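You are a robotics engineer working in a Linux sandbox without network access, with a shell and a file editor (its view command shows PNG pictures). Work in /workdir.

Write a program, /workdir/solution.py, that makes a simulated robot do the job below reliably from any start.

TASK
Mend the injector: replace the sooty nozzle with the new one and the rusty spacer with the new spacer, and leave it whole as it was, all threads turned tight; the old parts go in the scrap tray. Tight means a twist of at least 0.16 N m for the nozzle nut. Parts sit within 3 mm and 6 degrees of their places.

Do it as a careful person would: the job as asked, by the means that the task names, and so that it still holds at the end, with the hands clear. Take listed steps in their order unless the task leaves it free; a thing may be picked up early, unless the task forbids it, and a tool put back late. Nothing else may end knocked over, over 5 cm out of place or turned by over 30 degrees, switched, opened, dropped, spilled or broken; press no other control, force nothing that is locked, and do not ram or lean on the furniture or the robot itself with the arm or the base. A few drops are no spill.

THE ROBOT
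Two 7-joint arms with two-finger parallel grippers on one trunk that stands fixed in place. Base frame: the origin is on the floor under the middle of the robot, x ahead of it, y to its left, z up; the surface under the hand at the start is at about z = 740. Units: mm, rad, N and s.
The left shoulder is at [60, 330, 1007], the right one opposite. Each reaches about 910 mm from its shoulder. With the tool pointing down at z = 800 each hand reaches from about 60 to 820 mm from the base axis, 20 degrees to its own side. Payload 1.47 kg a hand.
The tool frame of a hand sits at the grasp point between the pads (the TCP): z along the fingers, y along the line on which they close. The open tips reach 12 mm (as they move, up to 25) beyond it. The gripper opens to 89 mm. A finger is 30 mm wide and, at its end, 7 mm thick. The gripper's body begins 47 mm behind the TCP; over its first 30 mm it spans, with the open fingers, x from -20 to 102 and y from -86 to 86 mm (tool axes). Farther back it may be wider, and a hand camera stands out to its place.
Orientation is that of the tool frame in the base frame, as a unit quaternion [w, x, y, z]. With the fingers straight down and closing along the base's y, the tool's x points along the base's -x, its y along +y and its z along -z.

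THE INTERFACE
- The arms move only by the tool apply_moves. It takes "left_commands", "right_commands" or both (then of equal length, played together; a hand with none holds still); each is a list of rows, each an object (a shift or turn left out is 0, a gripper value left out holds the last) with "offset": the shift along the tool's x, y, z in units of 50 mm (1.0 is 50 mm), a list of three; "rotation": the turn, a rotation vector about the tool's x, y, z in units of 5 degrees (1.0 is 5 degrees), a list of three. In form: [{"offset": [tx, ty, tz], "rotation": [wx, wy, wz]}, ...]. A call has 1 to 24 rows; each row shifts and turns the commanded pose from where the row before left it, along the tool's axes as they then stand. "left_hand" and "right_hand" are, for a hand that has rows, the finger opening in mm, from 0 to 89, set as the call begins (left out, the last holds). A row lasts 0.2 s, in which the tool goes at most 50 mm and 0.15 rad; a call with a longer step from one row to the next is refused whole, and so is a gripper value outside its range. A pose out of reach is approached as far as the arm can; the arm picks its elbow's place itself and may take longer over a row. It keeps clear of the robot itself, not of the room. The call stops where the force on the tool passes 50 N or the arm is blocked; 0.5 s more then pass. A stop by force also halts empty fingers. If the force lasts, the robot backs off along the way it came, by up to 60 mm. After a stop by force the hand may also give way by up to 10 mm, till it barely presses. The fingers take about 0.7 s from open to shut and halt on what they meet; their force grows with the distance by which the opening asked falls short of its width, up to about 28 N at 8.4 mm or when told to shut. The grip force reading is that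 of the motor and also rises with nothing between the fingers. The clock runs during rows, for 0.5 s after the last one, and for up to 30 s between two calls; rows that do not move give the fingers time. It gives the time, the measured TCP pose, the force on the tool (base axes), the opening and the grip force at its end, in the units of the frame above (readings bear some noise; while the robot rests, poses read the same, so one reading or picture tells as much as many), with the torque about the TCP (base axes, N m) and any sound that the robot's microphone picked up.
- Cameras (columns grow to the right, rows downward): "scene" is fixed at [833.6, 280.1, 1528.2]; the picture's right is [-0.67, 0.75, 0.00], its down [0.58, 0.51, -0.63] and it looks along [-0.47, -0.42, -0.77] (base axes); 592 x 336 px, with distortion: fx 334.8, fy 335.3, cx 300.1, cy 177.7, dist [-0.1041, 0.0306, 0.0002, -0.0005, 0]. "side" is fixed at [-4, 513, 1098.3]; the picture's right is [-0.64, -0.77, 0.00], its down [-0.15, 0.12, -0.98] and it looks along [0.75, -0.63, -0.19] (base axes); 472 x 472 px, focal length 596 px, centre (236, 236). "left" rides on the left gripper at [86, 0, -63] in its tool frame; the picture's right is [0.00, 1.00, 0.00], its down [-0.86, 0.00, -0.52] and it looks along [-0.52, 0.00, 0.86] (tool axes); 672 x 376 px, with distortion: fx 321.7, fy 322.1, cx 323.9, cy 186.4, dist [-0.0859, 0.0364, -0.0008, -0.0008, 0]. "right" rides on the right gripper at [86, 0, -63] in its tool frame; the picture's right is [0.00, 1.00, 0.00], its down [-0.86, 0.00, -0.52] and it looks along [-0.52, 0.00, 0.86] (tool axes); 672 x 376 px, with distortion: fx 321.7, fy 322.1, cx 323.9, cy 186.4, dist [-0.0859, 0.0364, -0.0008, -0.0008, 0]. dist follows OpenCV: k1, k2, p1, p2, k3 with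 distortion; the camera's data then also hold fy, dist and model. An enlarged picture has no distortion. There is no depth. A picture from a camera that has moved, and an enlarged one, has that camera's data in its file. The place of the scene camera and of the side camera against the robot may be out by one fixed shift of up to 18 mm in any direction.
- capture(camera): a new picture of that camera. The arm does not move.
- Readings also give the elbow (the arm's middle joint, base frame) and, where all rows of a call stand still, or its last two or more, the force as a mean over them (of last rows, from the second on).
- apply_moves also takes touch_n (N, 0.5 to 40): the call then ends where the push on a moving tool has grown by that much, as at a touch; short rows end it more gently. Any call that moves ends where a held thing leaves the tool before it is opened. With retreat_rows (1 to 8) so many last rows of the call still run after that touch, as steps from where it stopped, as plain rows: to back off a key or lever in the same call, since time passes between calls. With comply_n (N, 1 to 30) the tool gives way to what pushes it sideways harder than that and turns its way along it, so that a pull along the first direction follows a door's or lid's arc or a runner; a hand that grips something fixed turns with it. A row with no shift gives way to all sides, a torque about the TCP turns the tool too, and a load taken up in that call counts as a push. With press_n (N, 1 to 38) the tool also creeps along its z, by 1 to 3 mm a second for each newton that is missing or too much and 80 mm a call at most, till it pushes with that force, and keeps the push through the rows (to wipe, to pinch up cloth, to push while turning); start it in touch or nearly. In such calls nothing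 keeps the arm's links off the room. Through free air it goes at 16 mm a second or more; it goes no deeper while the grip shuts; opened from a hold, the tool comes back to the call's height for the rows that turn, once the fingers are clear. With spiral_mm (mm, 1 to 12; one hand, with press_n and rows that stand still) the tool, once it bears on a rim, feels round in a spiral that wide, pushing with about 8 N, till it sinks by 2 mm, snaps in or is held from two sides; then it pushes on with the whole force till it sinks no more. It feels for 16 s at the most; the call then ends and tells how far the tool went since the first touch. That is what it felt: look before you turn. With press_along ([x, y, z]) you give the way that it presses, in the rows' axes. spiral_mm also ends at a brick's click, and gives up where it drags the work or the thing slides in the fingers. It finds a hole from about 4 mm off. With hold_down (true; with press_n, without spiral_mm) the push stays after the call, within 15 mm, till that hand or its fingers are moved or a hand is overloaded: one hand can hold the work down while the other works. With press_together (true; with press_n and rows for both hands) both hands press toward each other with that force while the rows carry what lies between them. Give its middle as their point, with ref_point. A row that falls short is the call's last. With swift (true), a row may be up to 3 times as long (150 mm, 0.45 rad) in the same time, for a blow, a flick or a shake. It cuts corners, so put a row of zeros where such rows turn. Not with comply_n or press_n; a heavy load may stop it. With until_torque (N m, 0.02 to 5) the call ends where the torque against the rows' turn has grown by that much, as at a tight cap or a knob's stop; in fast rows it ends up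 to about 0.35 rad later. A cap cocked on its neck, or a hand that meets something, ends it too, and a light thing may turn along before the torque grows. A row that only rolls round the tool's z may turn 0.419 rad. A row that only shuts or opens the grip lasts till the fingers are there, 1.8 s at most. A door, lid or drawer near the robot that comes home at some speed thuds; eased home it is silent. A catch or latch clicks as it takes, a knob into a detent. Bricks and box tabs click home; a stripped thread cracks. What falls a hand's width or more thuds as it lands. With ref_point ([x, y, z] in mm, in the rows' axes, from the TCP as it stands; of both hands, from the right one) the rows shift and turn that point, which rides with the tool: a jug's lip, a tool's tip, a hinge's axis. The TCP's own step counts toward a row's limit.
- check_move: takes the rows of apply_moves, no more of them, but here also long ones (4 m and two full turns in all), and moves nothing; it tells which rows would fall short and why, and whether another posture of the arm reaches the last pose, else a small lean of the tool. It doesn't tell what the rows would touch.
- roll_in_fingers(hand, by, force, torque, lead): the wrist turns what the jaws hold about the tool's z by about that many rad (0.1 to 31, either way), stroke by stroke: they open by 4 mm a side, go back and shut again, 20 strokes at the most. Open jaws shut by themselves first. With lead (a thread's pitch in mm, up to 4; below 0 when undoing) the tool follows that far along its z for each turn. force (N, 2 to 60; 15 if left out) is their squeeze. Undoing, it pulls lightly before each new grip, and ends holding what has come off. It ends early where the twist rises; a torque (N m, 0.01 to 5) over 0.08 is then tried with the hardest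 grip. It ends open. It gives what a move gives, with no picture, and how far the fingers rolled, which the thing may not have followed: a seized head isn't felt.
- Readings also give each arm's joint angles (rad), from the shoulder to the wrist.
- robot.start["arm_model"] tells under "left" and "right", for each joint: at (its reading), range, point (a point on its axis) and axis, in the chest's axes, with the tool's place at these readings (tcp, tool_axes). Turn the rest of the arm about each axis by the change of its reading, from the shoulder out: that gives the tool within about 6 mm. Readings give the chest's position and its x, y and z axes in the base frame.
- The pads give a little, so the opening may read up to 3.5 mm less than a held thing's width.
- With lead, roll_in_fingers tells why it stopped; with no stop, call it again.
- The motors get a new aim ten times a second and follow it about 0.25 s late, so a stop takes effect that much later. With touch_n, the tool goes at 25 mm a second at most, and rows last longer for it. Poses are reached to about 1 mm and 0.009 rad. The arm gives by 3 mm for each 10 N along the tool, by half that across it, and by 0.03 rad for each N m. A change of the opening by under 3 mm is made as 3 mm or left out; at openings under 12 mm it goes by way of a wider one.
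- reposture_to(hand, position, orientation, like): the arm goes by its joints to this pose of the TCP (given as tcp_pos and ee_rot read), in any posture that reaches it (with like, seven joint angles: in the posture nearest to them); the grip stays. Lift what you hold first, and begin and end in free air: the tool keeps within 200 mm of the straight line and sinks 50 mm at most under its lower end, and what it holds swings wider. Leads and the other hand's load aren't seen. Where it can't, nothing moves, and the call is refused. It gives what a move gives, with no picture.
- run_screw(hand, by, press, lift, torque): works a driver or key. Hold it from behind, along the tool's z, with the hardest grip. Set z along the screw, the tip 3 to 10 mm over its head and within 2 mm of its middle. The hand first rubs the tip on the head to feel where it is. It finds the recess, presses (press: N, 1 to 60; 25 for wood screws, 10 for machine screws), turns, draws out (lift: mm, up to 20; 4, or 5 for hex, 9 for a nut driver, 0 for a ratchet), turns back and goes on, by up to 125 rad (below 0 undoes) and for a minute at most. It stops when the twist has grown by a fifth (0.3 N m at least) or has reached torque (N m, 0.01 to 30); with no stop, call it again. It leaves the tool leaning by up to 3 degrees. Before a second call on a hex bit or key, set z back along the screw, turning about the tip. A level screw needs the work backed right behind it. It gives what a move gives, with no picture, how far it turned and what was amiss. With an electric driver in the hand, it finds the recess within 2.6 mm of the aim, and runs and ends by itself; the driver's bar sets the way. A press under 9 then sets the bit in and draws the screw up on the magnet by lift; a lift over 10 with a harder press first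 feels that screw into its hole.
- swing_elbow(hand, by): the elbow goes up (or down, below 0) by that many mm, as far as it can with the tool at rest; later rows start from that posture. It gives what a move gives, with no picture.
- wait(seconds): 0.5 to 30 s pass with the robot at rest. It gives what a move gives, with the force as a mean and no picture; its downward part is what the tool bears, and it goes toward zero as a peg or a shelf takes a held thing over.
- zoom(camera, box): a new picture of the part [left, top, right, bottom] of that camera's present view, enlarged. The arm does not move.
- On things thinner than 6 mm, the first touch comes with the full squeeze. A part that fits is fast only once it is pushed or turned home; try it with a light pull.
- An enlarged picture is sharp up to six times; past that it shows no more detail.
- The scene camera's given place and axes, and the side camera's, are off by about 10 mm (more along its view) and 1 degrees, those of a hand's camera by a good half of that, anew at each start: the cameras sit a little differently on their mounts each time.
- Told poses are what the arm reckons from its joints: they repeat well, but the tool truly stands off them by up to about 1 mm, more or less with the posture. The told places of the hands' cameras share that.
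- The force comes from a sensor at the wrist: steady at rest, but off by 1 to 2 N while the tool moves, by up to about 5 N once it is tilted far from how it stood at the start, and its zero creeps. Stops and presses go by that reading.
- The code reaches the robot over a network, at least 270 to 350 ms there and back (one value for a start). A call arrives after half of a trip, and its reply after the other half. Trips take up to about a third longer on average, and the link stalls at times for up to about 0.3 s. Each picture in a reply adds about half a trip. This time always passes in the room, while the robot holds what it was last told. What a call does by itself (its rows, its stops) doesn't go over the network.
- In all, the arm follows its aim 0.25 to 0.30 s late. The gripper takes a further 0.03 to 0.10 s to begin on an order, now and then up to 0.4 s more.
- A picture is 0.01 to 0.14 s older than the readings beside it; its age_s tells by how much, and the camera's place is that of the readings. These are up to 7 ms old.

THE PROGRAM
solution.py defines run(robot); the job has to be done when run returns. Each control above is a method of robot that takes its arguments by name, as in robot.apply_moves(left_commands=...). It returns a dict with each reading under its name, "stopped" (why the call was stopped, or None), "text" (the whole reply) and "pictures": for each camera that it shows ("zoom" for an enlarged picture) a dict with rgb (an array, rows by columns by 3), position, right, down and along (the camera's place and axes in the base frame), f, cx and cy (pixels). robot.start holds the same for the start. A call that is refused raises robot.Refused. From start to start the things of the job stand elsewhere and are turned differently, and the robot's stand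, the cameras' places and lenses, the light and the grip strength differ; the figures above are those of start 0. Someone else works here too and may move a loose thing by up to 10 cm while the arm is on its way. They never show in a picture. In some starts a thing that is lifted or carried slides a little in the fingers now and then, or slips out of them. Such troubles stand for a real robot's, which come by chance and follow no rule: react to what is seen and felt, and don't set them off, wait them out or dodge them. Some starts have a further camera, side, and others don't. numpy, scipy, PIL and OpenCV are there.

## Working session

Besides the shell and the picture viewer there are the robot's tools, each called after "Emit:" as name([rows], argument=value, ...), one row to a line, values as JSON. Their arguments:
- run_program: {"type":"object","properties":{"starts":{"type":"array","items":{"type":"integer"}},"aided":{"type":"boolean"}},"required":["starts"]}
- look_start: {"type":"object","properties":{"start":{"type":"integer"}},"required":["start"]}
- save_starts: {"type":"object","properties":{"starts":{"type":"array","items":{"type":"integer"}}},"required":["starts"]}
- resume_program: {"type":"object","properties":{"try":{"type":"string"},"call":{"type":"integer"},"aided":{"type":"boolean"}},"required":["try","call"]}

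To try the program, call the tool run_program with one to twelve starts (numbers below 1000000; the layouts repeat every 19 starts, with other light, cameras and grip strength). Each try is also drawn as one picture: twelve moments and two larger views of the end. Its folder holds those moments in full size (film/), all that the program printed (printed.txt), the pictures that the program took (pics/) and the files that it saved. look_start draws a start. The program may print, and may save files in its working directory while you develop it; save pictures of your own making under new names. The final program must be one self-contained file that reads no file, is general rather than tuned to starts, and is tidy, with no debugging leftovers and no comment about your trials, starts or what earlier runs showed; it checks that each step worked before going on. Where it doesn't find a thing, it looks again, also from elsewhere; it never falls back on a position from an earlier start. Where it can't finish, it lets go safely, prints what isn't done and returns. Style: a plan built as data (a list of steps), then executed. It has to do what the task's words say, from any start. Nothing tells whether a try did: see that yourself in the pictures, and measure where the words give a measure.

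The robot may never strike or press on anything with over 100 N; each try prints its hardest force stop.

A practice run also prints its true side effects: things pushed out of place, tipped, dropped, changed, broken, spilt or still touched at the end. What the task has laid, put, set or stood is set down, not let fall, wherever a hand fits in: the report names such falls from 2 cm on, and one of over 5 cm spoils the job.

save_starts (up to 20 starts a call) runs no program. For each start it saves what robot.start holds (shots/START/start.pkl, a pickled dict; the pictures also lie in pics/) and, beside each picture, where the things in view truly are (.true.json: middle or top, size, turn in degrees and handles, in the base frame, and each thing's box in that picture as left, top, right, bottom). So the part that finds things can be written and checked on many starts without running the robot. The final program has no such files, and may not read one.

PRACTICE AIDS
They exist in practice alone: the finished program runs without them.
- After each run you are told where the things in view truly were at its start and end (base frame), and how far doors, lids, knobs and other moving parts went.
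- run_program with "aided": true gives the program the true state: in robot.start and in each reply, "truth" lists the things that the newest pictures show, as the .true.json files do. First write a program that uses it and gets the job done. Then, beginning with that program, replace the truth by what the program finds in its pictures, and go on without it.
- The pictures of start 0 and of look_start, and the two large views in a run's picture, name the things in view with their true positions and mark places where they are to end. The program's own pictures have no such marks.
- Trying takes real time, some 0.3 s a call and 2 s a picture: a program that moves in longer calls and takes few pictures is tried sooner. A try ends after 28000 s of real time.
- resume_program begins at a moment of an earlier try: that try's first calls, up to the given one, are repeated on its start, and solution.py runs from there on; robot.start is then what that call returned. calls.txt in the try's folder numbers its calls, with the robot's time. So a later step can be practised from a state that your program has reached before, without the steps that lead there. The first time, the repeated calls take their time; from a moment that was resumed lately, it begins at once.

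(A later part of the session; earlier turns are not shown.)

```bash
cd /workdir; wc -l dev/core.py; cat dev/core.py | sed -n 1,520p
```

```text
1438 dev/core.py
"""Mend the injector: fit the new spacer and nozzle, scrap the old ones, tighten the nut.

Things are found with the hand cameras, by colour and then by fitting the outline of each
turned part to the edges in an enlarged picture. PLAN lists the steps. Each step checks its
own result and raises Trouble where that fails; it is then tried again from a fresh look.
Lengths are in mm, angles in rad, places in the base frame.
"""
from collections import namedtuple
from functools import cached_property

import cv2
import numpy as np
from scipy.optimize import least_squares
from scipy.spatial.transform import Rotation
from devtools import note, shot, Logged  #dev

X, Y, Z = np.eye(3)

TABLE = 740             # rough level of the table, set right by touch
NUT_FOOT = 83           # heights over the table, from here on
PIN_TOP = 115
LOOKOUT = 210           # for a close view of the injector
TRAVEL = 262
OVERHEAD = 290          # over everything that stands on the table
TRAY_FLOOR, TRAY_RIM = 4, 30
TRAY_SIZE = np.array([150, 120])
PITCH = 1.5
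THREAD_DEPTH = 6        # how far the nut goes down its thread
TORQUE = 0.25           # N m
FINGERTIP = 25.5        # how far the nearly shut fingers reach beyond the TCP
CLEARANCE = 20          # how far over things a load is carried
FINGER_GAP = 14         # how much wider than a part the fingers open
CAMERA_PITCH = 0.543    # the lean at which a hand's camera looks straight down
LEAN_RANGE = (-0.52, 0.96)
GOOD_FIT, SURE_FIT = 0.42, 0.58
FAIR_FIT = 0.35         # enough for faint edges, where nothing else could be taken for the part
NEAR_REACHES = (2, 1.2, 0.8, 0.6, 0.6)      # how far a fit looks for edges, round by round
FAR_REACHES = (3, 2) + NEAR_REACHES
TRIES = 12

Pose = namedtuple('Pose', 'foot axis')
Fit = namedtuple('Fit', 'score foot axis')
Tray = namedtuple('Tray', 'middle axes')
# The hand's attitude, its shift along the fingers' width, and whether it takes a lying part by its ends.
Grip = namedtuple('Grip', 'twist lean offset endwise')


class Trouble(Exception):
    """A step did not work out."""


def rot(vector):
    return Rotation.from_rotvec(vector).as_matrix()


def unit(vectors):
    return vectors / np.linalg.norm(vectors, axis=-1, keepdims=True)


def wrap(angle):
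    return (angle + np.pi) % (2 * np.pi) - np.pi


def heading(angle):
    return np.array([np.cos(angle), np.sin(angle), 0])


def level(point, z):
    return np.array([point[0], point[1], z], float)


def apart(one, other):
    """The distance seen from above."""
    return np.linalg.norm(one[..., :2] - other[..., :2], axis=-1)


def tilt(axis):
    return np.arccos(np.clip(axis[2], -1, 1))


def block(x_range, y_range, top):
    """A block as columns (x, y, top)."""
    xs, ys = (np.linspace(low, high, int((high - low) / 6) + 2) for low, high in (x_range, y_range))
    return np.array([(x, y, top) for x in xs for y in ys])


def disc(size):
    return cv2.getStructuringElement(cv2.MORPH_ELLIPSE, (int(size) | 1,) * 2)


# ------------------------------------------------------------------------------ the parts

class Shape:
    """A turned shape, given by the corners (radius, height) of its half section."""
    CELL = 0.1

    def __init__(self, corners, hold=0, ends=(1,)):
        self.corners = np.array(corners, float)
        self.radius, self.height = self.corners.max(0)
        self.hold = hold        # the height at which it is gripped
        self.ends = ends        # the ways up that it can stand and that can be told apart
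        solid = np.zeros((int(self.height / self.CELL) + 4, int(self.radius / self.CELL) + 4), np.uint8)
        cv2.fillPoly(solid, [np.round(self.corners / self.CELL + [0, 1]).astype(np.int32)], 1)
        self.solid = cv2.erode(solid, np.ones((5, 5))) > 0

    def middle(self, pose):
        return pose.foot + pose.axis * self.height / 2

    def flipped(self, pose):
        return Pose(pose.foot + pose.axis * self.height, -pose.axis)

    def lowest(self, pose):
        radii, heights = self.corners.T
        return pose.foot[2] + (heights * pose.axis[2] - radii * np.hypot(*pose.axis[:2])).min()

    def resting(self, point):
        """The poses in which it can rest on a level surface at this point."""
        standing = [Pose(point + Z * self.height * (end < 0), Z * end) for end in self.ends]
        lying = [Pose(point + Z * self.radius - heading(angle) * self.height / 2, heading(angle))
                 for angle in np.arange(24) * np.pi / 12]
        return standing + lying

    def edges(self, pose, eye):
        """Points and directions of the rims and outlines that can be seen from eye."""
        side = unit(np.cross(pose.axis, eye - pose.foot) + 1e-6 * np.cross(pose.axis, [1, 2, 3]))
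        frame = np.array([np.cross(side, pose.axis), side, pose.axis])
        eye = frame @ (eye - pose.foot)
        points, ways = [], []
        for r, h in self.corners[self.corners[:, 0] > 0]:
            turn = np.linspace(0, 2 * np.pi, int(4 * r), endpoint=False)
            points.append(np.c_[r * np.cos(turn), r * np.sin(turn), h + 0 * turn])
            ways.append(np.c_[-np.sin(turn), np.cos(turn), 0 * turn])
        for (r0, h0), (r1, h1) in zip(self.corners, self.corners[1:]):
            if h1 - h0 < 3:
                continue
            cos = (r0 + (r1 - r0) / (h1 - h0) * (eye[2] - h0)) / max(eye[0], 1e-6)
            for sin in np.array([-1, 1]) * np.sqrt(1 - cos ** 2) if abs(cos) < 1 else ():
                ends = np.array([[r0 * cos, r0 * sin, h0], [r1 * cos, r1 * sin, h1]])
                points.append(np.linspace(*ends, int((h1 - h0) / 1.5) + 2)[1:-1])
                ways.append(np.tile(unit(ends[1] - ends[0]), (len(points[-1]), 1)))
        points, ways = np.vstack(points), np.vstack(ways)
        rays = points[:, None] + unit(eye - points)[:, None] * np.geomspace(0.5, 90, 50)[:, None]
        rows = np.clip(rays[..., 2] / self.CELL + 1.5, 0, self.solid.shape[0] - 1)
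        columns = np.minimum(np.hypot(rays[..., 0], rays[..., 1]) / self.CELL + 0.5, self.solid.shape[1] - 1)
        seen = ~self.solid[rows.astype(int), columns.astype(int)].any(1)
        return pose.foot + points[seen] @ frame, ways[seen] @ frame


SPACER = Shape([(3.4, 1), (4.4, 0), (12, 0), (12, 11.4), (11.5, 11.9), (4.4, 11.9), (3.4, 10.9)], hold=6)
NOZZLE = Shape([(0, 12), (3.4, 12), (3.4, 0), (12, 0), (12, 20.4), (10.6, 21.8), (6.1, 21.8), (6.1, 48.6),
                (2, 54), (0, 54)], hold=11)
NUT = Shape([(13, 46), (13, 0), (17.4, 0), (17.4, 50.3), (16.9, 51), (7.9, 51), (7, 50), (7, 46)],
            hold=26, ends=(1, -1))
# The nut with a nozzle standing out of it: screwed home, and only put on.
CROWN, LOOSE_CROWN = (Shape([(0, 0), (17.4, 0), (17.4, 50.3), (16.9, 51), (7.8, 51), (6.1, 51), (6.1, top - 5.4),
                             (2, top), (0, top)]) for top in (77.8, 77.8 - THREAD_DEPTH))
# What the whole injector hides, from the table up.
COLUMN = Shape([(0, 0), (22, 0), (22, 140), (10, 167), (0, 167)])
# The holder (plate, jaws, bolts) and the injector's body (flange, inlet, stem, pin); x runs along the inlet.
FIXTURE = np.vstack([block((-40, 40), (-55, 55), 10), block((-24, 24), (-28, 28), 20),
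                     *(block((x - 5, x + 5), (y - 5, y + 5), 18) for x in (-29, 29) for y in (-45, 45)),
                     block((-14, 14), (-31, 31), 34), block((0, 42), (-9, 9), 53),
                     block((-13, 13), (-13, 13), 95), block((-3, 3), (-3, 3), PIN_TOP)])


class Part:
    def __init__(self, name, shape, colour, seat, guide=PIN_TOP):
        self.name, self.shape, self.colour = name, shape, colour
        self.seat = seat            # the height of its foot over the table when it is in its place
        self.guide = guide          # the height of the tip over which it is slid on
        self.pose = None            # where it was last seen or felt
        self.mistaken = []          # where something else was taken for it from afar
        self.tried = []             # the places and grips with which it could not be picked up

    def seen_at(self, fit):
        upturned = self.shape is SPACER and fit.axis[2] < -0.1
        self.pose = SPACER.flipped(fit) if upturned else Pose(fit.foot, fit.axis)

    def span(self, grip):
        return self.shape.height if grip.endwise else self.width

    def square(self, point, closing):
        """Jaws that have shut about this point, along that line, have centred and straightened it."""
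        axis = unit(self.pose.axis - closing * (self.pose.axis @ closing))
        handle = self.handle - closing * ((self.handle - point) @ closing)
        self.pose = Pose(handle - axis * self.shape.hold, axis)

    @property
    def middle(self):
        return self.shape.middle(self.pose)

    @property
    def handle(self):
        return self.pose.foot + self.pose.axis * self.shape.hold

    @property
    def worn(self):
        return self.colour in ('soot', 'rust')

    @property
    def width(self):
        return 2 * self.shape.radius


# ------------------------------------------------------------------------------ seeing

class View:
    """An enlarged picture, with its camera's place corrected by the mount's error."""

    def __init__(self, picture, mount, wood):
        self.picture, self.wood = picture, wood
        self.f, self.centre = picture['f'], np.array([picture['cx'], picture['cy']])
        self.size = np.array(picture['rgb'].shape[1::-1])
        self.remount(mount)
        self.slope_maps = {}

    def remount(self, mount):
        axes = np.array([self.picture[key] for key in ('right', 'down', 'along')])
        self.eye = self.picture['position'] + mount[:3] @ axes
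        self.axes = rot(mount[3:]) @ axes

    def project(self, points):
        seen = (points - self.eye) @ self.axes.T
        return seen[..., :2] / np.maximum(seen[..., 2:], 1) * self.f + self.centre

    def shows(self, pixels, border=2):
        return ((pixels >= border) & (pixels < self.size - border)).all(-1)

    def sample(self, mask, points):
        """The mask's values at these points; False for those outside the picture."""
        pixels = self.project(points)
        u, v = np.moveaxis(np.clip(pixels, 0, self.size - 1).astype(int), -1, 0)
        return mask[v, u] & self.shows(pixels)

    def scale(self, point):
        """Pixels to the millimetre at this point."""
        return self.f / max(self.axes[2] @ (point - self.eye), 1)

    def meet(self, pixels, point, normal=Z):
        """Where the rays of these pixels meet the plane through point."""
        rays = ((pixels - self.centre) / self.f) @ self.axes[:2] + self.axes[2]
        return self.eye + rays * ((point - self.eye) @ normal / (rays @ normal))[..., None]

    @cached_property
    def tones(self):
        """Lightness, redness and yellowness, on a scale of logarithms."""
        red, green, blue = np.log(self.picture['rgb'].astype(np.float32) + 10).transpose(2, 0, 1)
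        return np.dstack([(red + 2 * green + blue) / 4, red - green, green - blue])

    @cached_property
    def colours(self):
        """Masks of the materials, told by how they differ from the table's wood."""
        light, red, yellow = (cv2.GaussianBlur(self.tones, (0, 0), 1.2) - self.wood).transpose(2, 0, 1)
        steel = (yellow < -0.13) & (red < 0.1)
        gleam = (self.picture['rgb'][..., 1] > 235) & (yellow > -0.05)
        return {
            'wood': (red + yellow + 0.15 * light > -0.15) & (red < 0.18) & (yellow < 0.2) & (light > -0.9),
            'paint': (yellow >= 0.2) & (light > -0.3) & (red < 0.08),
            'brass': (yellow > 0.22) & (red < 0.45) | gleam,
            'steel': steel & (light > -1),
            'paper': steel & (light > 0),
            'plate': steel & (red < -0.13),
            'tray': (red > 0.27) & (yellow < 0.05),
            'soot': (light < -0.85) & (red < 0.12) & (yellow < 0.05),
            'rust': (light < -0.2) & (red > 0.12) & (red < 0.45) & (np.abs(yellow - 0.04) < 0.16),
        }

    def slopes(self, blur):
        """The tensor of the picture's gradients, in units of its noise."""
        blur = max(1.0, round(blur * 4) / 4)
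        if blur not in self.slope_maps:
            tones = cv2.GaussianBlur(self.tones * np.float32([1, 2, 2]), (0, 0), blur)
            du, dv = cv2.Sobel(tones, -1, 1, 0), cv2.Sobel(tones, -1, 0, 1)
            slopes = np.dstack([(du * du).sum(2), (du * dv).sum(2), (dv * dv).sum(2)])
            self.slope_maps[blur] = slopes / (np.median(slopes[..., 0] + slopes[..., 2]) + 1e-6)
        return self.slope_maps[blur]

    def outline(self, shape, pose):
        """The shape's edge points, with their pixels, normals and weights in this picture."""
        points, ways = shape.edges(pose, self.eye)
        pixels = self.project(points)
        along = self.project(points + 0.1 * ways) - pixels + 1e-9
        lengths = np.linalg.norm(along, axis=1)
        return points, pixels, unit(along)[:, ::-1] * [1, -1], lengths / lengths.mean()

    def silhouette(self, shape, pose):
        """The mask of the pixels that the shape covers."""
        mask = np.zeros(self.size[::-1], np.uint8)
        across = unit(np.cross(pose.axis, [1, 2, 3]))
        ring = rot(np.outer(np.arange(24) * np.pi / 12, pose.axis)) @ across
        rims = [self.project(pose.foot + h * pose.axis + r * ring) for r, h in shape.corners]
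        for pair in zip(rims, rims[1:]):
            cv2.fillConvexPoly(mask, cv2.convexHull(np.vstack(pair).astype(np.int32)), 1)
        return mask > 0

    def patches(self, mask, z, smallest, largest):
        """The middles, at the level z, of the patches of about that size that lie on the bench."""
        mask = cv2.morphologyEx(mask.astype(np.uint8), cv2.MORPH_CLOSE, disc(7))
        bench = self.colours['wood'] | self.colours['paint'] | self.colours['tray']
        count, labels, stats, _ = cv2.connectedComponentsWithStats(mask)
        found = []
        for label, (left, top, width, height, area) in list(enumerate(stats))[1:]:
            point = self.meet(np.array([left + width / 2, top + height / 2]), z * Z)
            scale = self.scale(point)
            if np.sqrt(area) / scale > smallest and max(width, height) / scale < largest:
                patch = (labels == label).astype(np.uint8)
                if bench[cv2.dilate(patch, disc(13)) > cv2.dilate(patch, disc(7))].mean() > 0.35:
                    found.append(point)
        return found


def power_across(slopes, normals):
    u, v = normals[..., 0], normals[..., 1]
    return np.maximum(slopes[..., 0] * u * u + 2 * slopes[..., 1] * u * v + slopes[..., 2] * v * v, 0)


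def slide(view, shape, guesses, reach, normal=Z):
    """Slide each guessed pose over the picture, in the plane of that normal; the best come first."""
    scale = view.scale(shape.middle(guesses[0]))
    shrink = min(1.0, 1.5 / scale)
    span = int(reach * scale * shrink) + 1
    slopes = view.slopes(0.3 * scale)
    maps = []
    for angle in np.arange(12) * np.pi / 12:
        clear = (power_across(slopes, heading(angle)) / (slopes[..., 0] + slopes[..., 2] + 6)) ** 4
        clear = cv2.resize(clear.astype(np.float32), None, fx=shrink, fy=shrink, interpolation=cv2.INTER_AREA)
        maps.append(np.pad(clear - 0.7 * cv2.GaussianBlur(clear, (0, 0), 4), 2 * span))
    fits = []
    for guess in guesses:
        _, pixels, normals, weights = view.outline(shape, guess)
        bins = np.round(np.arctan2(normals[:, 1], normals[:, 0]) * 12 / np.pi).astype(int) % 12
        corners = np.round((pixels + 0.5) * shrink - 0.5).astype(int) + span
        total = np.zeros((2 * span + 1,) * 2)
        for (u, v), index, weight in zip(corners, bins, weights):
            patch = maps[index][v:v + len(total), u:u + len(total)]
            if min(u, v) >= 0 and patch.shape == total.shape:
                total += weight * patch
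        shift = (np.array(np.unravel_index(total.argmax(), total.shape))[::-1] - span) / shrink
        middle = shape.middle(guess)
        moved = view.meet(view.project(middle) + shift, middle, normal) - middle
        fits.append(Fit(total.max() / len(pixels), guess.foot + moved, guess.axis))
    return sorted(fits, key=lambda fit: -fit.score)


def nearest_edges(slopes, pixels, normals, reach):
    """How far along its normal each point's edge lies, and how clear that edge is."""
    steps = np.linspace(-reach, reach, 21)
    line = (pixels[:, None] + steps[:, None] * normals[:, None]).astype(np.float32)
    found = cv2.remap(slopes, line, None, cv2.INTER_LINEAR)
    power = power_across(found, normals[:, None])
    clear = (power / (found[..., 0] + found[..., 2] + 3)) ** 2
    peak = (power[:, 1:-1] >= power[:, :-2]) & (power[:, 1:-1] > power[:, 2:])
    merit = peak * clear[:, 1:-1] * np.exp(-2 * (steps[1:-1] / reach) ** 2)
    index, best = np.arange(len(merit)), merit.argmax(1)
    before, at, after = (np.sqrt(power[index, best + k]) for k in range(3))
    between = np.clip(0.5 * (after - before) / (np.abs(2 * at - before - after) + 1e-6), -0.5, 0.5)
    return steps[best + 1] + between * reach / 10, merit[index, best]


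def refine(view, shape, pose, shifts, turns=(), reaches=NEAR_REACHES):
    """Shift and turn the shape, in the given ways only, till its edges lie on the picture's.

    The score, from 0 to 1, is high only where edges of every direction are matched.
    """
    scale = view.scale(shape.middle(pose))
    slopes = view.slopes(0.2 * scale)
    for reach in np.maximum(np.array(reaches) * scale, 2.5):
        points, pixels, normals, weights = view.outline(shape, pose)
        offsets, merit = nearest_edges(slopes, pixels, normals, reach)
        middle = shape.middle(pose)
        moves = list(shifts) + [np.cross(turn, points - middle) / 20 for turn in turns]
        effect = np.array([((view.project(points + move / 10) - pixels) * normals).sum(1) * 10 for move in moves])
        step = np.zeros(len(moves))
        for _ in range(4):
            trust = effect * weights * merit / (1 + (3 * (offsets - step @ effect) / reach) ** 2)
            step = np.linalg.solve(trust @ effect.T + np.eye(len(moves)), trust @ offsets)
        axis = rot(step[len(shifts):] @ np.reshape(turns, (-1, 3)) / 20) @ pose.axis
        pose = Pose(middle + step[:len(shifts)] @ np.array(shifts) - axis * shape.height / 2, axis)
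    across = (normals @ np.array([heading(angle)[:2] for angle in np.arange(8) * np.pi / 8]).T) ** 4
    weakest = ((weights * merit) @ across / (weights @ across)).min()
    return Fit(np.sqrt((weights * merit).mean() * weakest), *pose)


def best(fits, likely=np.zeros(3)):
    """The best fit. Where there is little in it, the one with its axis the likely way."""
    return max(fits, key=lambda fit: fit.score + 0.035 * (fit.axis @ likely > 0.8))


def fit_resting(view, shape, point, reach, likely):
    """The best pose of a shape that stands or lies near this point of the bench."""
    slid = slide(view, shape, shape.resting(point), reach)
    fits = slid[:3] + [max(slid, key=lambda fit: fit.axis @ way) for way in (likely, -slid[0].axis)]
    flat = best([refine(view, shape, fit, [X, Y], [Z]) for fit in fits], likely)
    free = best([refine(view, shape, fit, [X, Y, Z], [X, Y, Z], FAR_REACHES) for fit in fits], likely)
    propped = free.score > flat.score + 0.05 and -2 < shape.lowest(free) - point[2] < 32
    return free if propped else flat


def fit_stacked(view, forms, origin):
    """The best pose of one of these shapes at, or somewhat over, its height on the injector's axis."""
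    sideways, free, snug = view.axes[0], [], []
    for shape, height in forms.items():
        guesses = [Pose(origin + (height + higher) * Z, Z) for higher in (0, 6, 12, 18, 24)]
        for pose in guesses[:1] + slide(view, shape, guesses, 7, np.cross(sideways, Z))[:2]:
            free.append(refine(view, shape, pose, [X, Y, Z], [X, Y]))
            snug.append(refine(view, shape, pose, [Z, sideways]))
    return best(snug) if best(snug).score > max(best(free).score - 0.1, GOOD_FIT) else best(free)


def fit_caught(view, part, origin):
    """The best pose of a part that hangs, perhaps aslant, on the tip over which it is slid."""
    axes = [Z] + [rot(slant * heading(angle)) @ Z for slant in (0.17, 0.34) for angle in np.arange(6) * np.pi / 3]
    heights = np.arange(part.seat + 4, part.guide + 6, 7)
    guesses = [Pose(origin + height * Z, axis) for height in heights for axis in axes]
    slid = slide(view, part.shape, guesses, 9, np.cross(view.axes[0], Z))
    return best(refine(view, part.shape, fit, [X, Y, Z], [X, Y], FAR_REACHES) for fit in slid[:6])


def fit_crown(view, point, reach):
    """The nut over this point of the table, seen by a camera whose place is only roughly known."""
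    guesses = [Pose(point + NUT_FOOT * Z + depth * view.axes[2], Z) for depth in np.linspace(-21, 21, 7)]
    return best(refine(view, CROWN, fit, [X, Y, Z], (), FAR_REACHES) for fit in slide(view, CROWN, guesses, reach)[:4])


def colour_of(view, shape, pose):
    """Whether the shape at this pose looks like brass, soot, rust or bright steel."""
    inside = view.silhouette(shape, pose)
    if not inside.any():
        return None
    note('      colour', ' '.join('%s %.2f' % (c, view.colours[c][inside].mean()) for c in ('brass', 'steel', 'soot', 'rust', 'tray')), np.median(view.tones[inside], 0) - view.wood, 'p85 %.2f' % (np.percentile(view.tones[inside][:, 0], 85) - view.wood[0]), level=2)  #dev
    for colour, share in (('brass', 0.3), ('rust', 0.45), ('tray', 0.5)):
        if view.colours[colour][inside].mean() > share:
            return colour
    dull = np.percentile(view.tones[inside][:, 0], 85) < view.wood[0] - 0.55
    return 'soot' if dull and shape is NOZZLE else 'steel'


def find_inlet(views, origin):
    """The direction of the injector's side inlet, told by its red cap."""
    angles = np.arange(120) * np.pi / 60
    caps = np.array([origin + 36 * heading(angle) + 44 * Z for angle in angles])
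    votes = sum(view.sample(view.colours['tray'], caps) for view in views)
    return angles[sum(np.roll(votes, shift) * (9 - abs(shift)) for shift in range(-8, 9)).argmax()]


def fit_tray(view, table):
    """The tray, if the picture shows the whole of it, and the middle of what it shows."""
    mask = cv2.morphologyEx(view.colours['tray'].astype(np.uint8), cv2.MORPH_OPEN, disc(3))
    contours = cv2.findContours(mask, cv2.RETR_EXTERNAL, cv2.CHAIN_APPROX_SIMPLE)[0]
    if not contours:
        return None, None
    hull = cv2.convexHull(max(contours, key=cv2.contourArea))[:, 0].astype(float)
    low, high = (np.float32(view.meet(hull, (table + z) * Z)[:, :2]) for z in (2, TRAY_RIM))
    area, footprint = cv2.intersectConvexConvex(low, high)
    if area < 3000:
        return None, None
    middle, size, angle = cv2.minAreaRect(footprint)
    middle = level(middle, table + TRAY_FLOOR)
    note('    tray', middle, size, angle, level=2)  #dev
    if np.abs(sorted(size, reverse=True) - TRAY_SIZE).max() > 10:
        return None, middle
    angle = np.radians(angle + 90 * (size[0] < size[1]))
    return Tray(middle, np.array([heading(angle), heading(angle + np.pi / 2)])), middle


class Chart:
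    """The table from above: where it is bare, and what stands on it, as columns (x, y, top)."""
    CELL = 4

    def __init__(self, views, origin):
        steps = np.mgrid[-280:420:self.CELL, -520:640:self.CELL, 0:1]
        self.cells = origin + steps[..., 0].transpose(1, 2, 0)
        self.origin = origin
        seen, bare, paper = np.zeros((3,) + self.cells.shape[:2], bool)
        for view in views:
            seen |= view.shows(view.project(self.cells))
            bare |= view.sample(view.colours['wood'] | view.colours['paint'], self.cells)
            paper |= view.sample(view.colours['paper'], self.cells)
        bare = cv2.morphologyEx(bare.astype(np.uint8), cv2.MORPH_OPEN, disc(3))
        top = self.hulls(bare, 10000)
        paper &= apart(self.cells, origin) > 100
        tall = self.hulls(cv2.morphologyEx(np.uint8(paper > bare), cv2.MORPH_OPEN, disc(5)), 200)
        heights = np.minimum(20 + 2 * self.CELL * np.cumsum(tall, 0), OVERHEAD - 20)    # a leaflet leans back
        leaflets = (self.cells + heights[..., None] * Z)[::2, ::2][tall[::2, ::2]]
        right_edge = self.cells[top][:, 1].min(initial=origin[1] - 350)
        wall = self.cells[::2, 0] * [1, 0, 1] + [0, right_edge - 40, OVERHEAD]
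        self.tall = np.vstack([leaflets, wall])
        self.low = self.cells[(cv2.erode(np.uint8(top), disc(5)) > bare) & seen & ~tall] + 25 * Z
        self.elbow_room, self.inland = (cv2.distanceTransform(np.uint8(mask), cv2.DIST_L2, 5) * self.CELL
                                        for mask in (bare, top))
        shot('chart', np.dstack([bare * 120, tall * 255, ((cv2.erode(np.uint8(top), disc(5)) > bare) & seen) * 255]).astype(np.uint8)[::-1, ::-1])  #dev

    @staticmethod
    def hulls(mask, least_area):
        filled = np.zeros_like(mask)
        for contour in cv2.findContours(mask, cv2.RETR_EXTERNAL, cv2.CHAIN_APPROX_SIMPLE)[0]:
            if cv2.contourArea(contour) > least_area:
                cv2.fillConvexPoly(filled, cv2.convexHull(contour), 1)
        return filled > 0

    def forget(self, point, radius):
        self.low = self.low[apart(self.low, point) > radius]

    def bare_spots(self, margin):
        """Spots near the injector with that much bare table round them, and how far from its edges they lie."""
        spots = self.cells[::6, ::6]
        bare = (self.elbow_room[::6, ::6] > margin) & (apart(spots, self.origin) < 240)
        return zip(spots[bare], self.inland[::6, ::6][bare])


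# ------------------------------------------------------------------------------ moving

class Arm:
    """One arm with its gripper and camera.

    The tool's attitude is given by a twist (0: the camera faces away from the arm's shoulder)
    and a lean about the line on which the fingers close (above 0: the camera rises).
    """
    TWIST_RANGE = 2.65
```

```bash
cd /workdir; sed -n 520,980p dev/core.py
```

```text
    def __init__(self, robot, side):
        self.robot, self.side = robot, side
        self.model = {key: np.array(value) for key, value in robot.start['arm_model'][side].items()}
        self.chest = np.array(robot.start['chest position'])
        self.shoulder = self.chest + self.model['point'][0]
        self.sign = 1 if side == 'right' else -1
        self.read(robot.start)
        self.aim = self.position, self.rotation
        self.lens = robot.start['pictures'][side]
        self.lens_place = (self.lens['position'] - self.position) @ self.rotation
        self.lens_axes = np.array([self.lens[key] for key in ('right', 'down', 'along')]) @ self.rotation
        self.mount, self.wood = np.zeros(6), None
        self.origin = TABLE * Z     # where the injector's axis meets the table, as this arm reckons
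        self.load, self.load_pose, self.load_width = None, None, None

    def read(self, reply):
        self.position = np.array(reply[self.side + '_tcp_pos'], float)
        self.rotation = Rotation.from_quat(np.roll(reply[self.side + '_ee_rot'], -1)).as_matrix()
        self.opening = reply[self.side + '_opening']
        self.joints = np.array(reply[self.side + '_joint angles'])

    @property
    def lean(self):
        lean = np.arctan2(self.aim[1][2, 0], -self.aim[1][2, 2])
        return lean * (abs(lean) > 0.05)

    def call(self, control, **arguments):
        """Run a control and tell why it stopped, if it did. A lost load is trouble."""
        try:
            reply = getattr(self.robot, control)(**arguments)
        except self.robot.Refused as refusal:
            raise Trouble(f'{control} was refused: {refusal}') from None
        self.read(reply)
        if self.load:
            self.load.pose = self.carried()
            if self.opening < self.load_width - 4 or 'left the tool' in (reply['stopped'] or ''):
                self.aim = self.position, self.rotation
                lost, self.load = self.load, None
                raise Trouble(f'the {lost.name} slipped out of the fingers')
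        return reply['stopped']

    def take(self, part):
        self.load, self.load_width = part, self.opening
        self.load_pose = Pose((part.pose.foot - self.position) @ self.rotation, part.pose.axis @ self.rotation)

    def carried(self):
        return Pose(self.position + self.rotation @ self.load_pose.foot, self.rotation @ self.load_pose.axis)

    def bearing(self, point):
        return np.arctan2(point[1] - self.shoulder[1], point[0] - self.shoulder[0])

    def attitude(self, point, twist=0, lean=0):
        return rot(Z * (self.bearing(point) - twist)) @ np.diag([1, -1, -1]) @ rot(Y * lean)

    def twist_facing(self, point, direction):
        """The twist that turns the camera's side of the hand to this direction."""
        return wrap(self.bearing(point) - np.arctan2(direction[1], direction[0]))

    def links(self, joints):
        """The joints' points and axes, and the tool's place and attitude."""
        turn, shift, points, axes = np.eye(3), self.chest, [], []
        steps = rot(self.model['axis'] * (joints - self.model['at'])[:, None])
        for point, axis, step in zip(self.model['point'], self.model['axis'], steps):
            points.append(turn @ point + shift)
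            axes.append(turn @ axis)
            turn, shift = turn @ step, shift + turn @ (point - step @ point)
        return np.array(points), np.array(axes), turn @ self.model['tcp'] + shift, turn @ self.model['tool_axes'].T

    def solve(self, joints, point, rotation):
        """Joint angles for this pose with the first joint left as it is, or None."""
        for _ in range(30):
            points, axes, tcp, reached = self.links(joints)
            error = np.r_[point - tcp, 300 * Rotation.from_matrix(rotation @ reached.T).as_rotvec()]
            if np.abs(error).max() < 0.2:
                low, high = self.model['range'].T
                return joints if (low + 0.08 < joints).all() and (joints < high - 0.08).all() else None
            effect = np.vstack([np.cross(axes, tcp - points).T, 300 * axes.T])[:, 1:]
            step = np.linalg.solve(effect.T @ effect + 25 * np.eye(6), effect.T @ error)
            joints = joints + np.r_[0, step] * min(1, 0.4 / np.abs(step).max())
        return None

    def posture(self, point, twist=0, lean=0):
        """Joint angles for this pose, or None. The right elbow is kept away from the wall beside it."""
        bearing, rotation = self.bearing(point), self.attitude(point, twist, lean)
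        joints = self.solve(np.array([self.sign * bearing, 0, 0, 1.9, 0, 1.2, self.sign * twist]), point, rotation)
        if joints is not None and self.side == 'right' and joints[1] < 0 < bearing:
            joints = self.solve(joints + [-bearing, 0, bearing, 0, 0, 0, 0], point, rotation)
        return joints

    def swing_to(self, point, twist, lean):
        """Go by the joints to a pose nearby. False if it is out of reach."""
        joints, rotation = self.posture(point, twist, lean), self.attitude(point, twist, lean)
        if joints is None:
            return False
        stopped = self.call('reposture_to', hand=self.side, position=point.tolist(), like=joints.tolist(),
                            orientation=np.roll(Rotation.from_matrix(rotation).as_quat(), 1).tolist())
        self.aim = (self.position, self.rotation) if stopped else (point, rotation)
        if stopped:
            raise Trouble(stopped)
        return True

    def travel(self, point, twist=0, lean=0):
        """Go to a pose by way of travelling height. Lower than overhead, the hand leans only on the spot."""
        if self.posture(point, twist, lean) is None:
            raise Trouble(f'the {self.side} hand cannot reach {point.round()}')
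        self.rise()
        ceiling = self.origin[2] + OVERHEAD
        if self.lean and self.position[2] < ceiling:
            self.swing_to(self.position, self.twist_facing(self.position, self.rotation[:, 0]), 0)
        over = level(point, max(point[2], self.origin[2] + TRAVEL))
        start = np.r_[self.position, self.sign * self.joints[6], self.lean]
        end = np.r_[over, twist, lean * (over[2] >= ceiling)]
        stages = list(np.linspace(start, end, int(np.linalg.norm(over - self.position) / 160) + 2)[1:])
        if end[4] != lean:
            stages.append(np.r_[over, twist, lean])
        reached = [self.swing_to(stage[:3], *stage[3:]) for stage in stages]
        if not reached[-1]:
            raise Trouble(f'the {self.side} hand cannot reach {over.round()}')
        if point[2] < over[2]:
            self.go_level(point[2], 12)

    def follow(self, poses, **options):
        """Move through these poses (position, rotation), one to a row. Tells why it stopped, if it did."""
        for first in range(0, len(poses), 24):
            (position, rotation), rows = self.aim, []
            for pose in poses[first:first + 24]:
                turn = Rotation.from_matrix(rotation.T @ pose[1]).as_rotvec(degrees=True)
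                rows.append({'offset': ((pose[0] - position) @ rotation / 50).tolist(), 'rotation': (turn / 5).tolist()})
                position, rotation = pose
            stopped = self.call('apply_moves', **{self.side + '_commands': rows}, **options)
            astray = stopped or options.get('press_n') or np.linalg.norm(position - self.position) > 3
            self.aim = (self.position, self.rotation) if astray else (position, rotation)
            if stopped:
                return stopped
        return None

    def glide(self, shift, turn=np.zeros(3), rows=1, **options):
        """Shift and turn evenly, in that many rows."""
        position, rotation = self.aim
        shares = np.arange(1, rows + 1) / rows
        return self.follow([(position + share * shift, rot(share * turn) @ rotation) for share in shares], **options)

    def go_level(self, z, step, **options):
        """Go straight up or down to the level z, in rows of about that length."""
        way = z - self.aim[0][2]
        return self.glide(Z * way, rows=int(abs(way) / step) + 1, **options)

    def carry(self, columns, point, twist, lean):
        """Take the load slowly to over this point, no higher than the columns on the way call for."""
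        position, rotation = self.aim
        wrist = self.sign * self.joints[6]
        start = np.r_[position[:2], wrist + wrap(self.twist_facing(position, rotation[:, 0]) - wrist), self.lean]
        end = np.r_[point[:2], twist, lean]
        steps = np.arange(int(np.abs((end - start) / [4, 4, 0.05, 0.03]).max()) + 2)
        way = np.linspace(start, end, len(steps))
        levels = np.array([self.lowest_level(columns, stage[:2], *stage[2:]) for stage in way])
        levels = np.minimum(np.maximum.accumulate(levels), np.maximum.accumulate(levels[::-1])[::-1])
        levels[0] = max(levels[0], position[2])
        levels = (levels - 6 * np.abs(steps - steps[:, None])).max(1)
        poses = [(level(stage, z), self.attitude(stage, *stage[2:])) for stage, z in zip(way, levels)]
        note('   carry', self.load.name, start, end, (levels - self.origin[2])[::6].round())  #dev
        stopped = self.go_level(levels[0], 5, touch_n=10) or self.follow(poses, touch_n=10)
        if stopped or apart(self.position, point) > 5:
            raise Trouble(f'the {self.load.name} met something on its way')

    def rise(self):
        safe = self.origin[2] + TRAVEL
        if self.position[2] < safe - 20:
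            stopped = self.go_level(self.position[2] + 20, 5) or self.go_level(safe, 20)
            if stopped:
                raise Trouble(stopped)

    def feel_down(self, z, slack):
        """Go down gently till something is touched near the level z. False if nothing is."""
        if self.aim[0][2] > z + slack and self.go_level(z + slack, 5, touch_n=4):
            return True
        return bool(self.go_level(z - 6, 1.5, touch_n=3))

    def set_fingers(self, opening):
        self.load = None
        self.follow([self.aim], **{self.side + '_hand': opening})

    def let_go(self):
        self.set_fingers(self.opening + FINGER_GAP + 1)

    def zoom(self, box):
        try:
            reply = self.robot.zoom(camera=self.side, box=[float(edge) for edge in box])
        except self.robot.Refused as refusal:
            raise Trouble(f'zoom was refused: {refusal}') from None
        return View(reply['pictures']['zoom'], self.mount, self.wood)

    def look_wide(self):
        view = self.zoom([0, 0, *self.lens['rgb'].shape[1::-1]])
        if self.wood is None:
            self.wood = view.wood = np.median(view.tones[40:230, 100:-100].reshape(-1, 3), 0)
        return view

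    def look_at(self, point, radius):
        """An enlarged picture of what lies within that radius of the point."""
        seen = self.lens_axes @ ((point - self.position) @ self.rotation - self.lens_place)
        flat = seen[:2] / seen[2]
        k1, k2 = self.lens['dist'][:2]
        middle = flat * (1 + k1 * (flat @ flat) + k2 * (flat @ flat) ** 2) * self.lens['f']
        middle += [self.lens['cx'], self.lens['cy']]
        size = np.array(self.lens['rgb'].shape[1::-1])
        half = np.minimum(size * max(self.lens['f'] * radius / seen[2], 30) / size[1], size / 2)
        middle = np.clip(middle, half, size - half)
        return self.zoom([*(middle - half), *(middle + half)])

    def look_down(self, eye):
        """A wide picture from straight above, with the camera at eye; None if that is out of reach."""
        point = eye - np.diag([1, -1, -1]) @ rot(Y * CAMERA_PITCH) @ self.lens_place
        twist = self.twist_facing(point, X)
        if self.posture(point, twist, CAMERA_PITCH) is None:
            return None
        self.travel(point, twist, CAMERA_PITCH)
        return self.look_wide()

    def bulk(self, point, twist, lean, opening):
        """The hand at this pose as a heap of balls: their centres and radii."""
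        finger = [(x, opening / 2 + y, z, r) for x, y, z, r in
                  [(-9, 3, 20, 6), (0, 3, 20, 6), (9, 3, 20, 6), (-7, 7, 5, 9), (7, 7, 5, 9),
                   (0, 12, -18, 17), (0, 20, -50, 24)]]
        body = [(0, 22, -80, 38), (0, 0, -125, 46), (-45, 0, -125, 30), (0, 0, -185, 50), (0, 0, -245, 60),
                (-70, 0, -245, 60 * (lean > 0)), (88, 0, -66, 24), (55, 0, -85, 24)]
        balls = np.array(finger + body, float)
        balls = np.vstack([balls, balls * [1, -1, 1, 1]])
        return point + balls[:, :3] @ self.attitude(point, twist, lean).T, balls[:, 3]

    def room(self, columns, point, twist, lean, opening):
        """The least gap between the hand at this pose and these columns; below 0 they would meet."""
        centres, radii = self.bulk(point, twist, lean, opening)
        columns = columns[apart(columns, point) < 200 + 200 * abs(lean)]
        over = np.maximum(centres[:, None, 2] - columns[:, 2], 0)
        return (np.hypot(apart(centres[:, None], columns), over) - radii[:, None]).min(initial=100)

    def hanging(self, point, twist, lean):
        """The load's pose with the hand at this pose."""
        rotation = self.attitude(point, twist, lean)
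        return Pose(point + rotation @ self.load_pose.foot, rotation @ self.load_pose.axis)

    def lowest_level(self, columns, point, twist, lean):
        """The lowest level over this point at which hand and load clear the table and these columns."""
        point, shape, table = level(point, 0), self.load.shape, self.origin[2]
        columns = columns[apart(columns, point) < 200 + 200 * abs(lean)]
        centres, radii = self.bulk(point, twist, lean, self.opening)
        depths = (radii[:, None] + 10) ** 2 - apart(centres[:, None], columns) ** 2
        rests = np.where(depths > 0, columns[:, 2] + np.sqrt(np.abs(depths)), 0).max(1, initial=0)
        hand = (np.maximum(rests, table + radii + 10) - centres[:, 2]).max()
        pose = self.hanging(point, twist, lean)
        span = shape.radius + shape.height / 2 * np.sin(tilt(pose.axis)) + 10
        under = columns[apart(columns, shape.middle(pose)) < span, 2].max(initial=table)
        return max(hand, under + CLEARANCE - shape.lowest(pose))

    def fits(self, columns, spot, twist, lean, opening, least_room):
        """Whether the hand can hold a part that rests at this spot, with that much room round it."""
        point = spot + 15 * Z - 18 * self.attitude(spot, twist, lean)[:, 2]
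        return self.room(columns, point, twist, lean, opening) > least_room and self.reaches(point, twist, lean)

    def reaches(self, point, twist, lean):
        """Whether the hand can come down on this pose. With a straight wrist the elbow would swing about."""
        postures = (self.posture(place, twist, lean) for place in (point, level(point, self.origin[2] + TRAVEL)))
        return abs(twist) < self.TWIST_RANGE and all(joints is not None and joints[5] > 0.5 for joints in postures)


# ------------------------------------------------------------------------------ the job

class Job:
    def __init__(self, robot):
        self.right, self.left = Arm(robot, 'right'), Arm(robot, 'left')
        self.parked = set()
        self.chart, self.tray, self.fixture = None, None, None
        self.nut = Part('nut', NUT, 'brass', NUT_FOOT + THREAD_DEPTH, guide=107 + NOZZLE.height)
        parts = [self.nut, Part('new spacer', SPACER, 'steel', 95), Part('new nozzle', NOZZLE, 'steel', 107),
                 Part('rusty spacer', SPACER, 'rust', 95), Part('sooty nozzle', NOZZLE, 'soot', 107)]
        self.parts = {part.name: part for part in parts}

    # -------------------------------------------------------------------------- sharing the space

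    def park(self, arm):
        if arm in self.parked:
            return
        if arm is self.left:
            twist = np.clip(arm.sign * arm.joints[6], -2.4, 2.4)
            arm.travel(level(arm.shoulder + [240, 30, 0], TABLE + 390), twist)
        else:
            arm.travel(np.array([440, arm.origin[1] - 270, TABLE + 390]))
        self.parked.add(arm)

    def use(self, arm):
        self.park(self.left if arm is self.right else self.right)
        self.parked.discard(arm)
        return arm

    def arm_for(self, point):
        return self.left if apart(point, self.right.shoulder) > 650 and point[1] > 0 else self.right

    def nut_arm(self):
        """The arm that turns the nut: the left where it reaches well, as it has no wall beside it."""
        return self.use(self.left if apart(self.left.origin, self.left.shoulder) < 640 else self.right)

    def obstacles(self, spared):
        """Columns (x, y, top) for all that stands on the table, but for the spared part."""
        circle = np.array([heading(angle) for angle in np.arange(12) * np.pi / 6])
        columns = [self.chart.tall, self.chart.low, self.fixture]
        if self.tray:
            side = np.linspace(-0.5, 0.5, 26)
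            rim = np.vstack([np.c_[side, 0 * side + end][:, ::way] for end in (-0.5, 0.5) for way in (1, -1)])
            for size in (TRAY_SIZE, TRAY_SIZE - 10):
                columns.append(self.tray.middle + rim * size @ self.tray.axes + Z * (TRAY_RIM - TRAY_FLOOR))
        for part in self.parts.values():
            if part is not spared and part.pose:
                for radius, height in part.shape.corners:
                    lift = radius * np.sin(tilt(part.pose.axis))
                    columns.append(part.pose.foot + height * part.pose.axis + radius * circle + lift * Z)
        return np.vstack(columns)

    # -------------------------------------------------------------------------- finding things

    def find_injector(self):
        arm = self.use(self.right)
        arm.set_fingers(0)
        arm.travel(arm.position)
        for x, y in ((430, -80), (560, -80), (430, 120), (560, -250)):
            view = arm.look_down(np.array([x, y, TABLE + 470]))
            plates = view.patches(view.colours['plate'] | view.colours['brass'], TABLE + 30, 35, 220) if view else []
            for plate in sorted(plates, key=lambda point: abs(point[1] - y)):
                close = arm.look_at(level(plate, TABLE + 122), 75)
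                fit = fit_crown(close, level(plate, TABLE), 45)
                shot('injector', close, CROWN, fit)  #dev
                if fit.score > GOOD_FIT and colour_of(close, NUT, fit) == 'brass':
                    self.right.origin = self.left.origin = level(fit.foot, TABLE)
                    return
        raise Trouble('the injector was not found')

    def calibrate(self, side):
        """Find the camera's mount and the injector's axis from all round, and its level by touch."""
        arm = self.use(getattr(self, side))
        arm.set_fingers(60)
        if arm.wood is None:
            arm.look_down(arm.origin + [30, 0, 400])
        views, seen = [], []
        for twist, height in ((-2.5, OVERHEAD), (-2.5, LOOKOUT), (-0.85, LOOKOUT), (0.85, LOOKOUT), (2.5, LOOKOUT),
                              (2.5, OVERHEAD)):
            if arm.posture(arm.origin + height * Z, twist) is None:
                continue
            arm.travel(arm.origin + height * Z, twist)
            view = arm.look_at(arm.origin + 128 * Z, 56)
            fit = fit_crown(view, arm.origin, 30)
            shot('calib', view, CROWN, fit)  #dev
            if fit.score > GOOD_FIT:
                views.append(view)
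                seen.append(view.axes @ (CROWN.middle(fit) - view.eye))
        if len(views) < 4:
            raise Trouble(f'the {side} camera did not see the nut well enough')
        self.solve_mount(arm, views, seen)
        arm.travel(arm.origin + LOOKOUT * Z)
        arm.set_fingers(22)
        nut_top = NUT_FOOT + NUT.height + FINGERTIP
        if not arm.feel_down(arm.origin[2] + nut_top - 4, 16):
            raise Trouble('the top of the nut was not felt')
        table = arm.position[2] - nut_top
        arm.rise()
        if abs(table - arm.origin[2]) > 15:
            raise Trouble('the fingers met something over the nut')
        arm.origin = level(arm.origin, table)
        self.solve_mount(arm, views, seen)
        self.fixture = arm.origin + FIXTURE @ rot(Z * find_inlet(views, arm.origin)).T
        note('   inlet', np.degrees(find_inlet(views, arm.origin)))  #dev
        for part in self.parts.values():
            if part.colour != 'steel':
                part.pose = Pose(arm.origin + Z * (NUT_FOOT if part is self.nut else part.seat), Z)

    @staticmethod
    def solve_mount(arm, views, seen):
        def errors(unknowns):
            middle = level(unknowns[6:], arm.origin[2] + NUT_FOOT + CROWN.height / 2)
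            rows = [unknowns[:3] / 5, unknowns[3:6] / 0.008]
            for view, was in zip(views, seen):
                view.remount(unknowns[:6])
                now = view.axes @ (middle - view.eye)
                rows += [(was[:2] - now[:2] * was[2] / now[2]) / 0.2, was[2:] - now[2:]]
            return np.concatenate(rows)

        solution = least_squares(errors, np.r_[arm.mount, arm.origin[:2]], loss='soft_l1')
        note('   mount', solution.x[:3], np.degrees(solution.x[3:6]), solution.x[6:], arm.origin[2], 'rms %.2f' % np.sqrt(np.mean(solution.fun[6:] ** 2)))  #dev
        if np.median(np.abs(solution.fun)) > 2:
            raise Trouble(f'the views of the {arm.side} camera do not agree')
        arm.mount, arm.origin = solution.x[:6], level(solution.x[6:], arm.origin[2])

    def recognise(self, arm, colour, point, reach):
        """Look closely near this point of the bench. Gives the parts of that colour there, with their fits."""
        floor = level(point, arm.origin[2] + TRAY_FLOOR * self.in_tray(point))
        view = arm.look_at(floor + 18 * Z, reach + 38)
        fits = {part: fit_resting(view, part.shape, floor, reach, part.pose.axis if part.pose else Z)
                for part in self.parts.values() if part.colour == colour}
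        [shot(part.name, view, part.shape, fit) for part, fit in fits.items()]  #dev
        found, taken = {}, np.zeros(view.size[::-1], bool)
        for part, fit in sorted(fits.items(), key=lambda item: -item[1].score):
            inside = view.silhouette(part.shape, fit)
            clear = fit.score > (FAIR_FIT if colour == 'soot' else GOOD_FIT)
            if clear and (inside & taken).sum() <= min(inside.sum(), taken.sum()) / 2:
                taken |= inside
                unmoved = part.pose and apart(part.shape.middle(fit), part.middle) < 5
                if colour_of(view, part.shape, fit) == colour or unmoved:
                    found[part] = fit
        return found

    def identify(self, arm, part, point, reach):
        """Look for the part near this point of the bench. If it is there, note its pose."""
        fit = self.recognise(arm, part.colour, point, reach).get(part)
        if fit:
            part.seen_at(fit)
            self.chart.forget(part.shape.middle(fit), part.shape.height / 2 + 12)
        return bool(fit)

    def sightings(self, arm, view, colour):
        """Look closely at each patch of that colour in a wide picture. Gives (part, fit) for all that fit."""
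        mask = view.colours[colour].astype(np.uint8)
        if colour == 'brass':
            mask = cv2.morphologyEx(mask | view.colours['paper'], cv2.MORPH_OPEN, disc(13))
        hidden = view.silhouette(COLUMN, Pose(arm.origin, Z))
        found = []
        for point in view.patches(mask, arm.origin[2] + 15, 7, 80):
            if 45 < apart(point, arm.origin) < 460 and not view.sample(hidden, point):
                found += self.recognise(arm, colour, point, 22).items()
        return found

    def survey(self, *names):
        """Look the table over from above: chart it, and find the tray and the named parts."""
        arm = self.use(self.right)
        if not arm.load:
            arm.rise()
            arm.set_fingers(0)
        wanted = [self.parts[name] for name in names]
        views, found, tray = [], {}, None
        for x, y in ((45, -150), (45, 150), (130, 0), (-30, 0), (20, 300), (110, -260)):
            view = arm.look_down(arm.origin + [x, y, 400])
            if view is None:
                continue
            views.append(view)
            tray = tray or fit_tray(view, arm.origin[2])[0]
            self.tray = tray or self.tray
            for colour in {part.colour for part in wanted if part not in found or found[part].score < SURE_FIT}:
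                for part, fit in self.sightings(arm, view, colour):
                    others = [other.middle for other in self.parts.values() if other.pose and other not in wanted]
                    if part in wanted and all(apart(part.shape.middle(fit), p) > 20 for p in others + part.mistaken):
                        found[part] = best([fit, found.get(part, fit)])
            sure = all(part in found and found[part].score > SURE_FIT for part in wanted)
            if len(views) > 1 and tray and sure:
                break
        for part, fit in found.items():
            part.seen_at(fit)
        self.chart = Chart(views, arm.origin)
        self.chart.forget(arm.origin, 80)
        if self.tray:
            self.chart.low = self.chart.low[~self.in_tray(self.chart.low, -20)]
        for part in self.parts.values():
            if part.pose:
```

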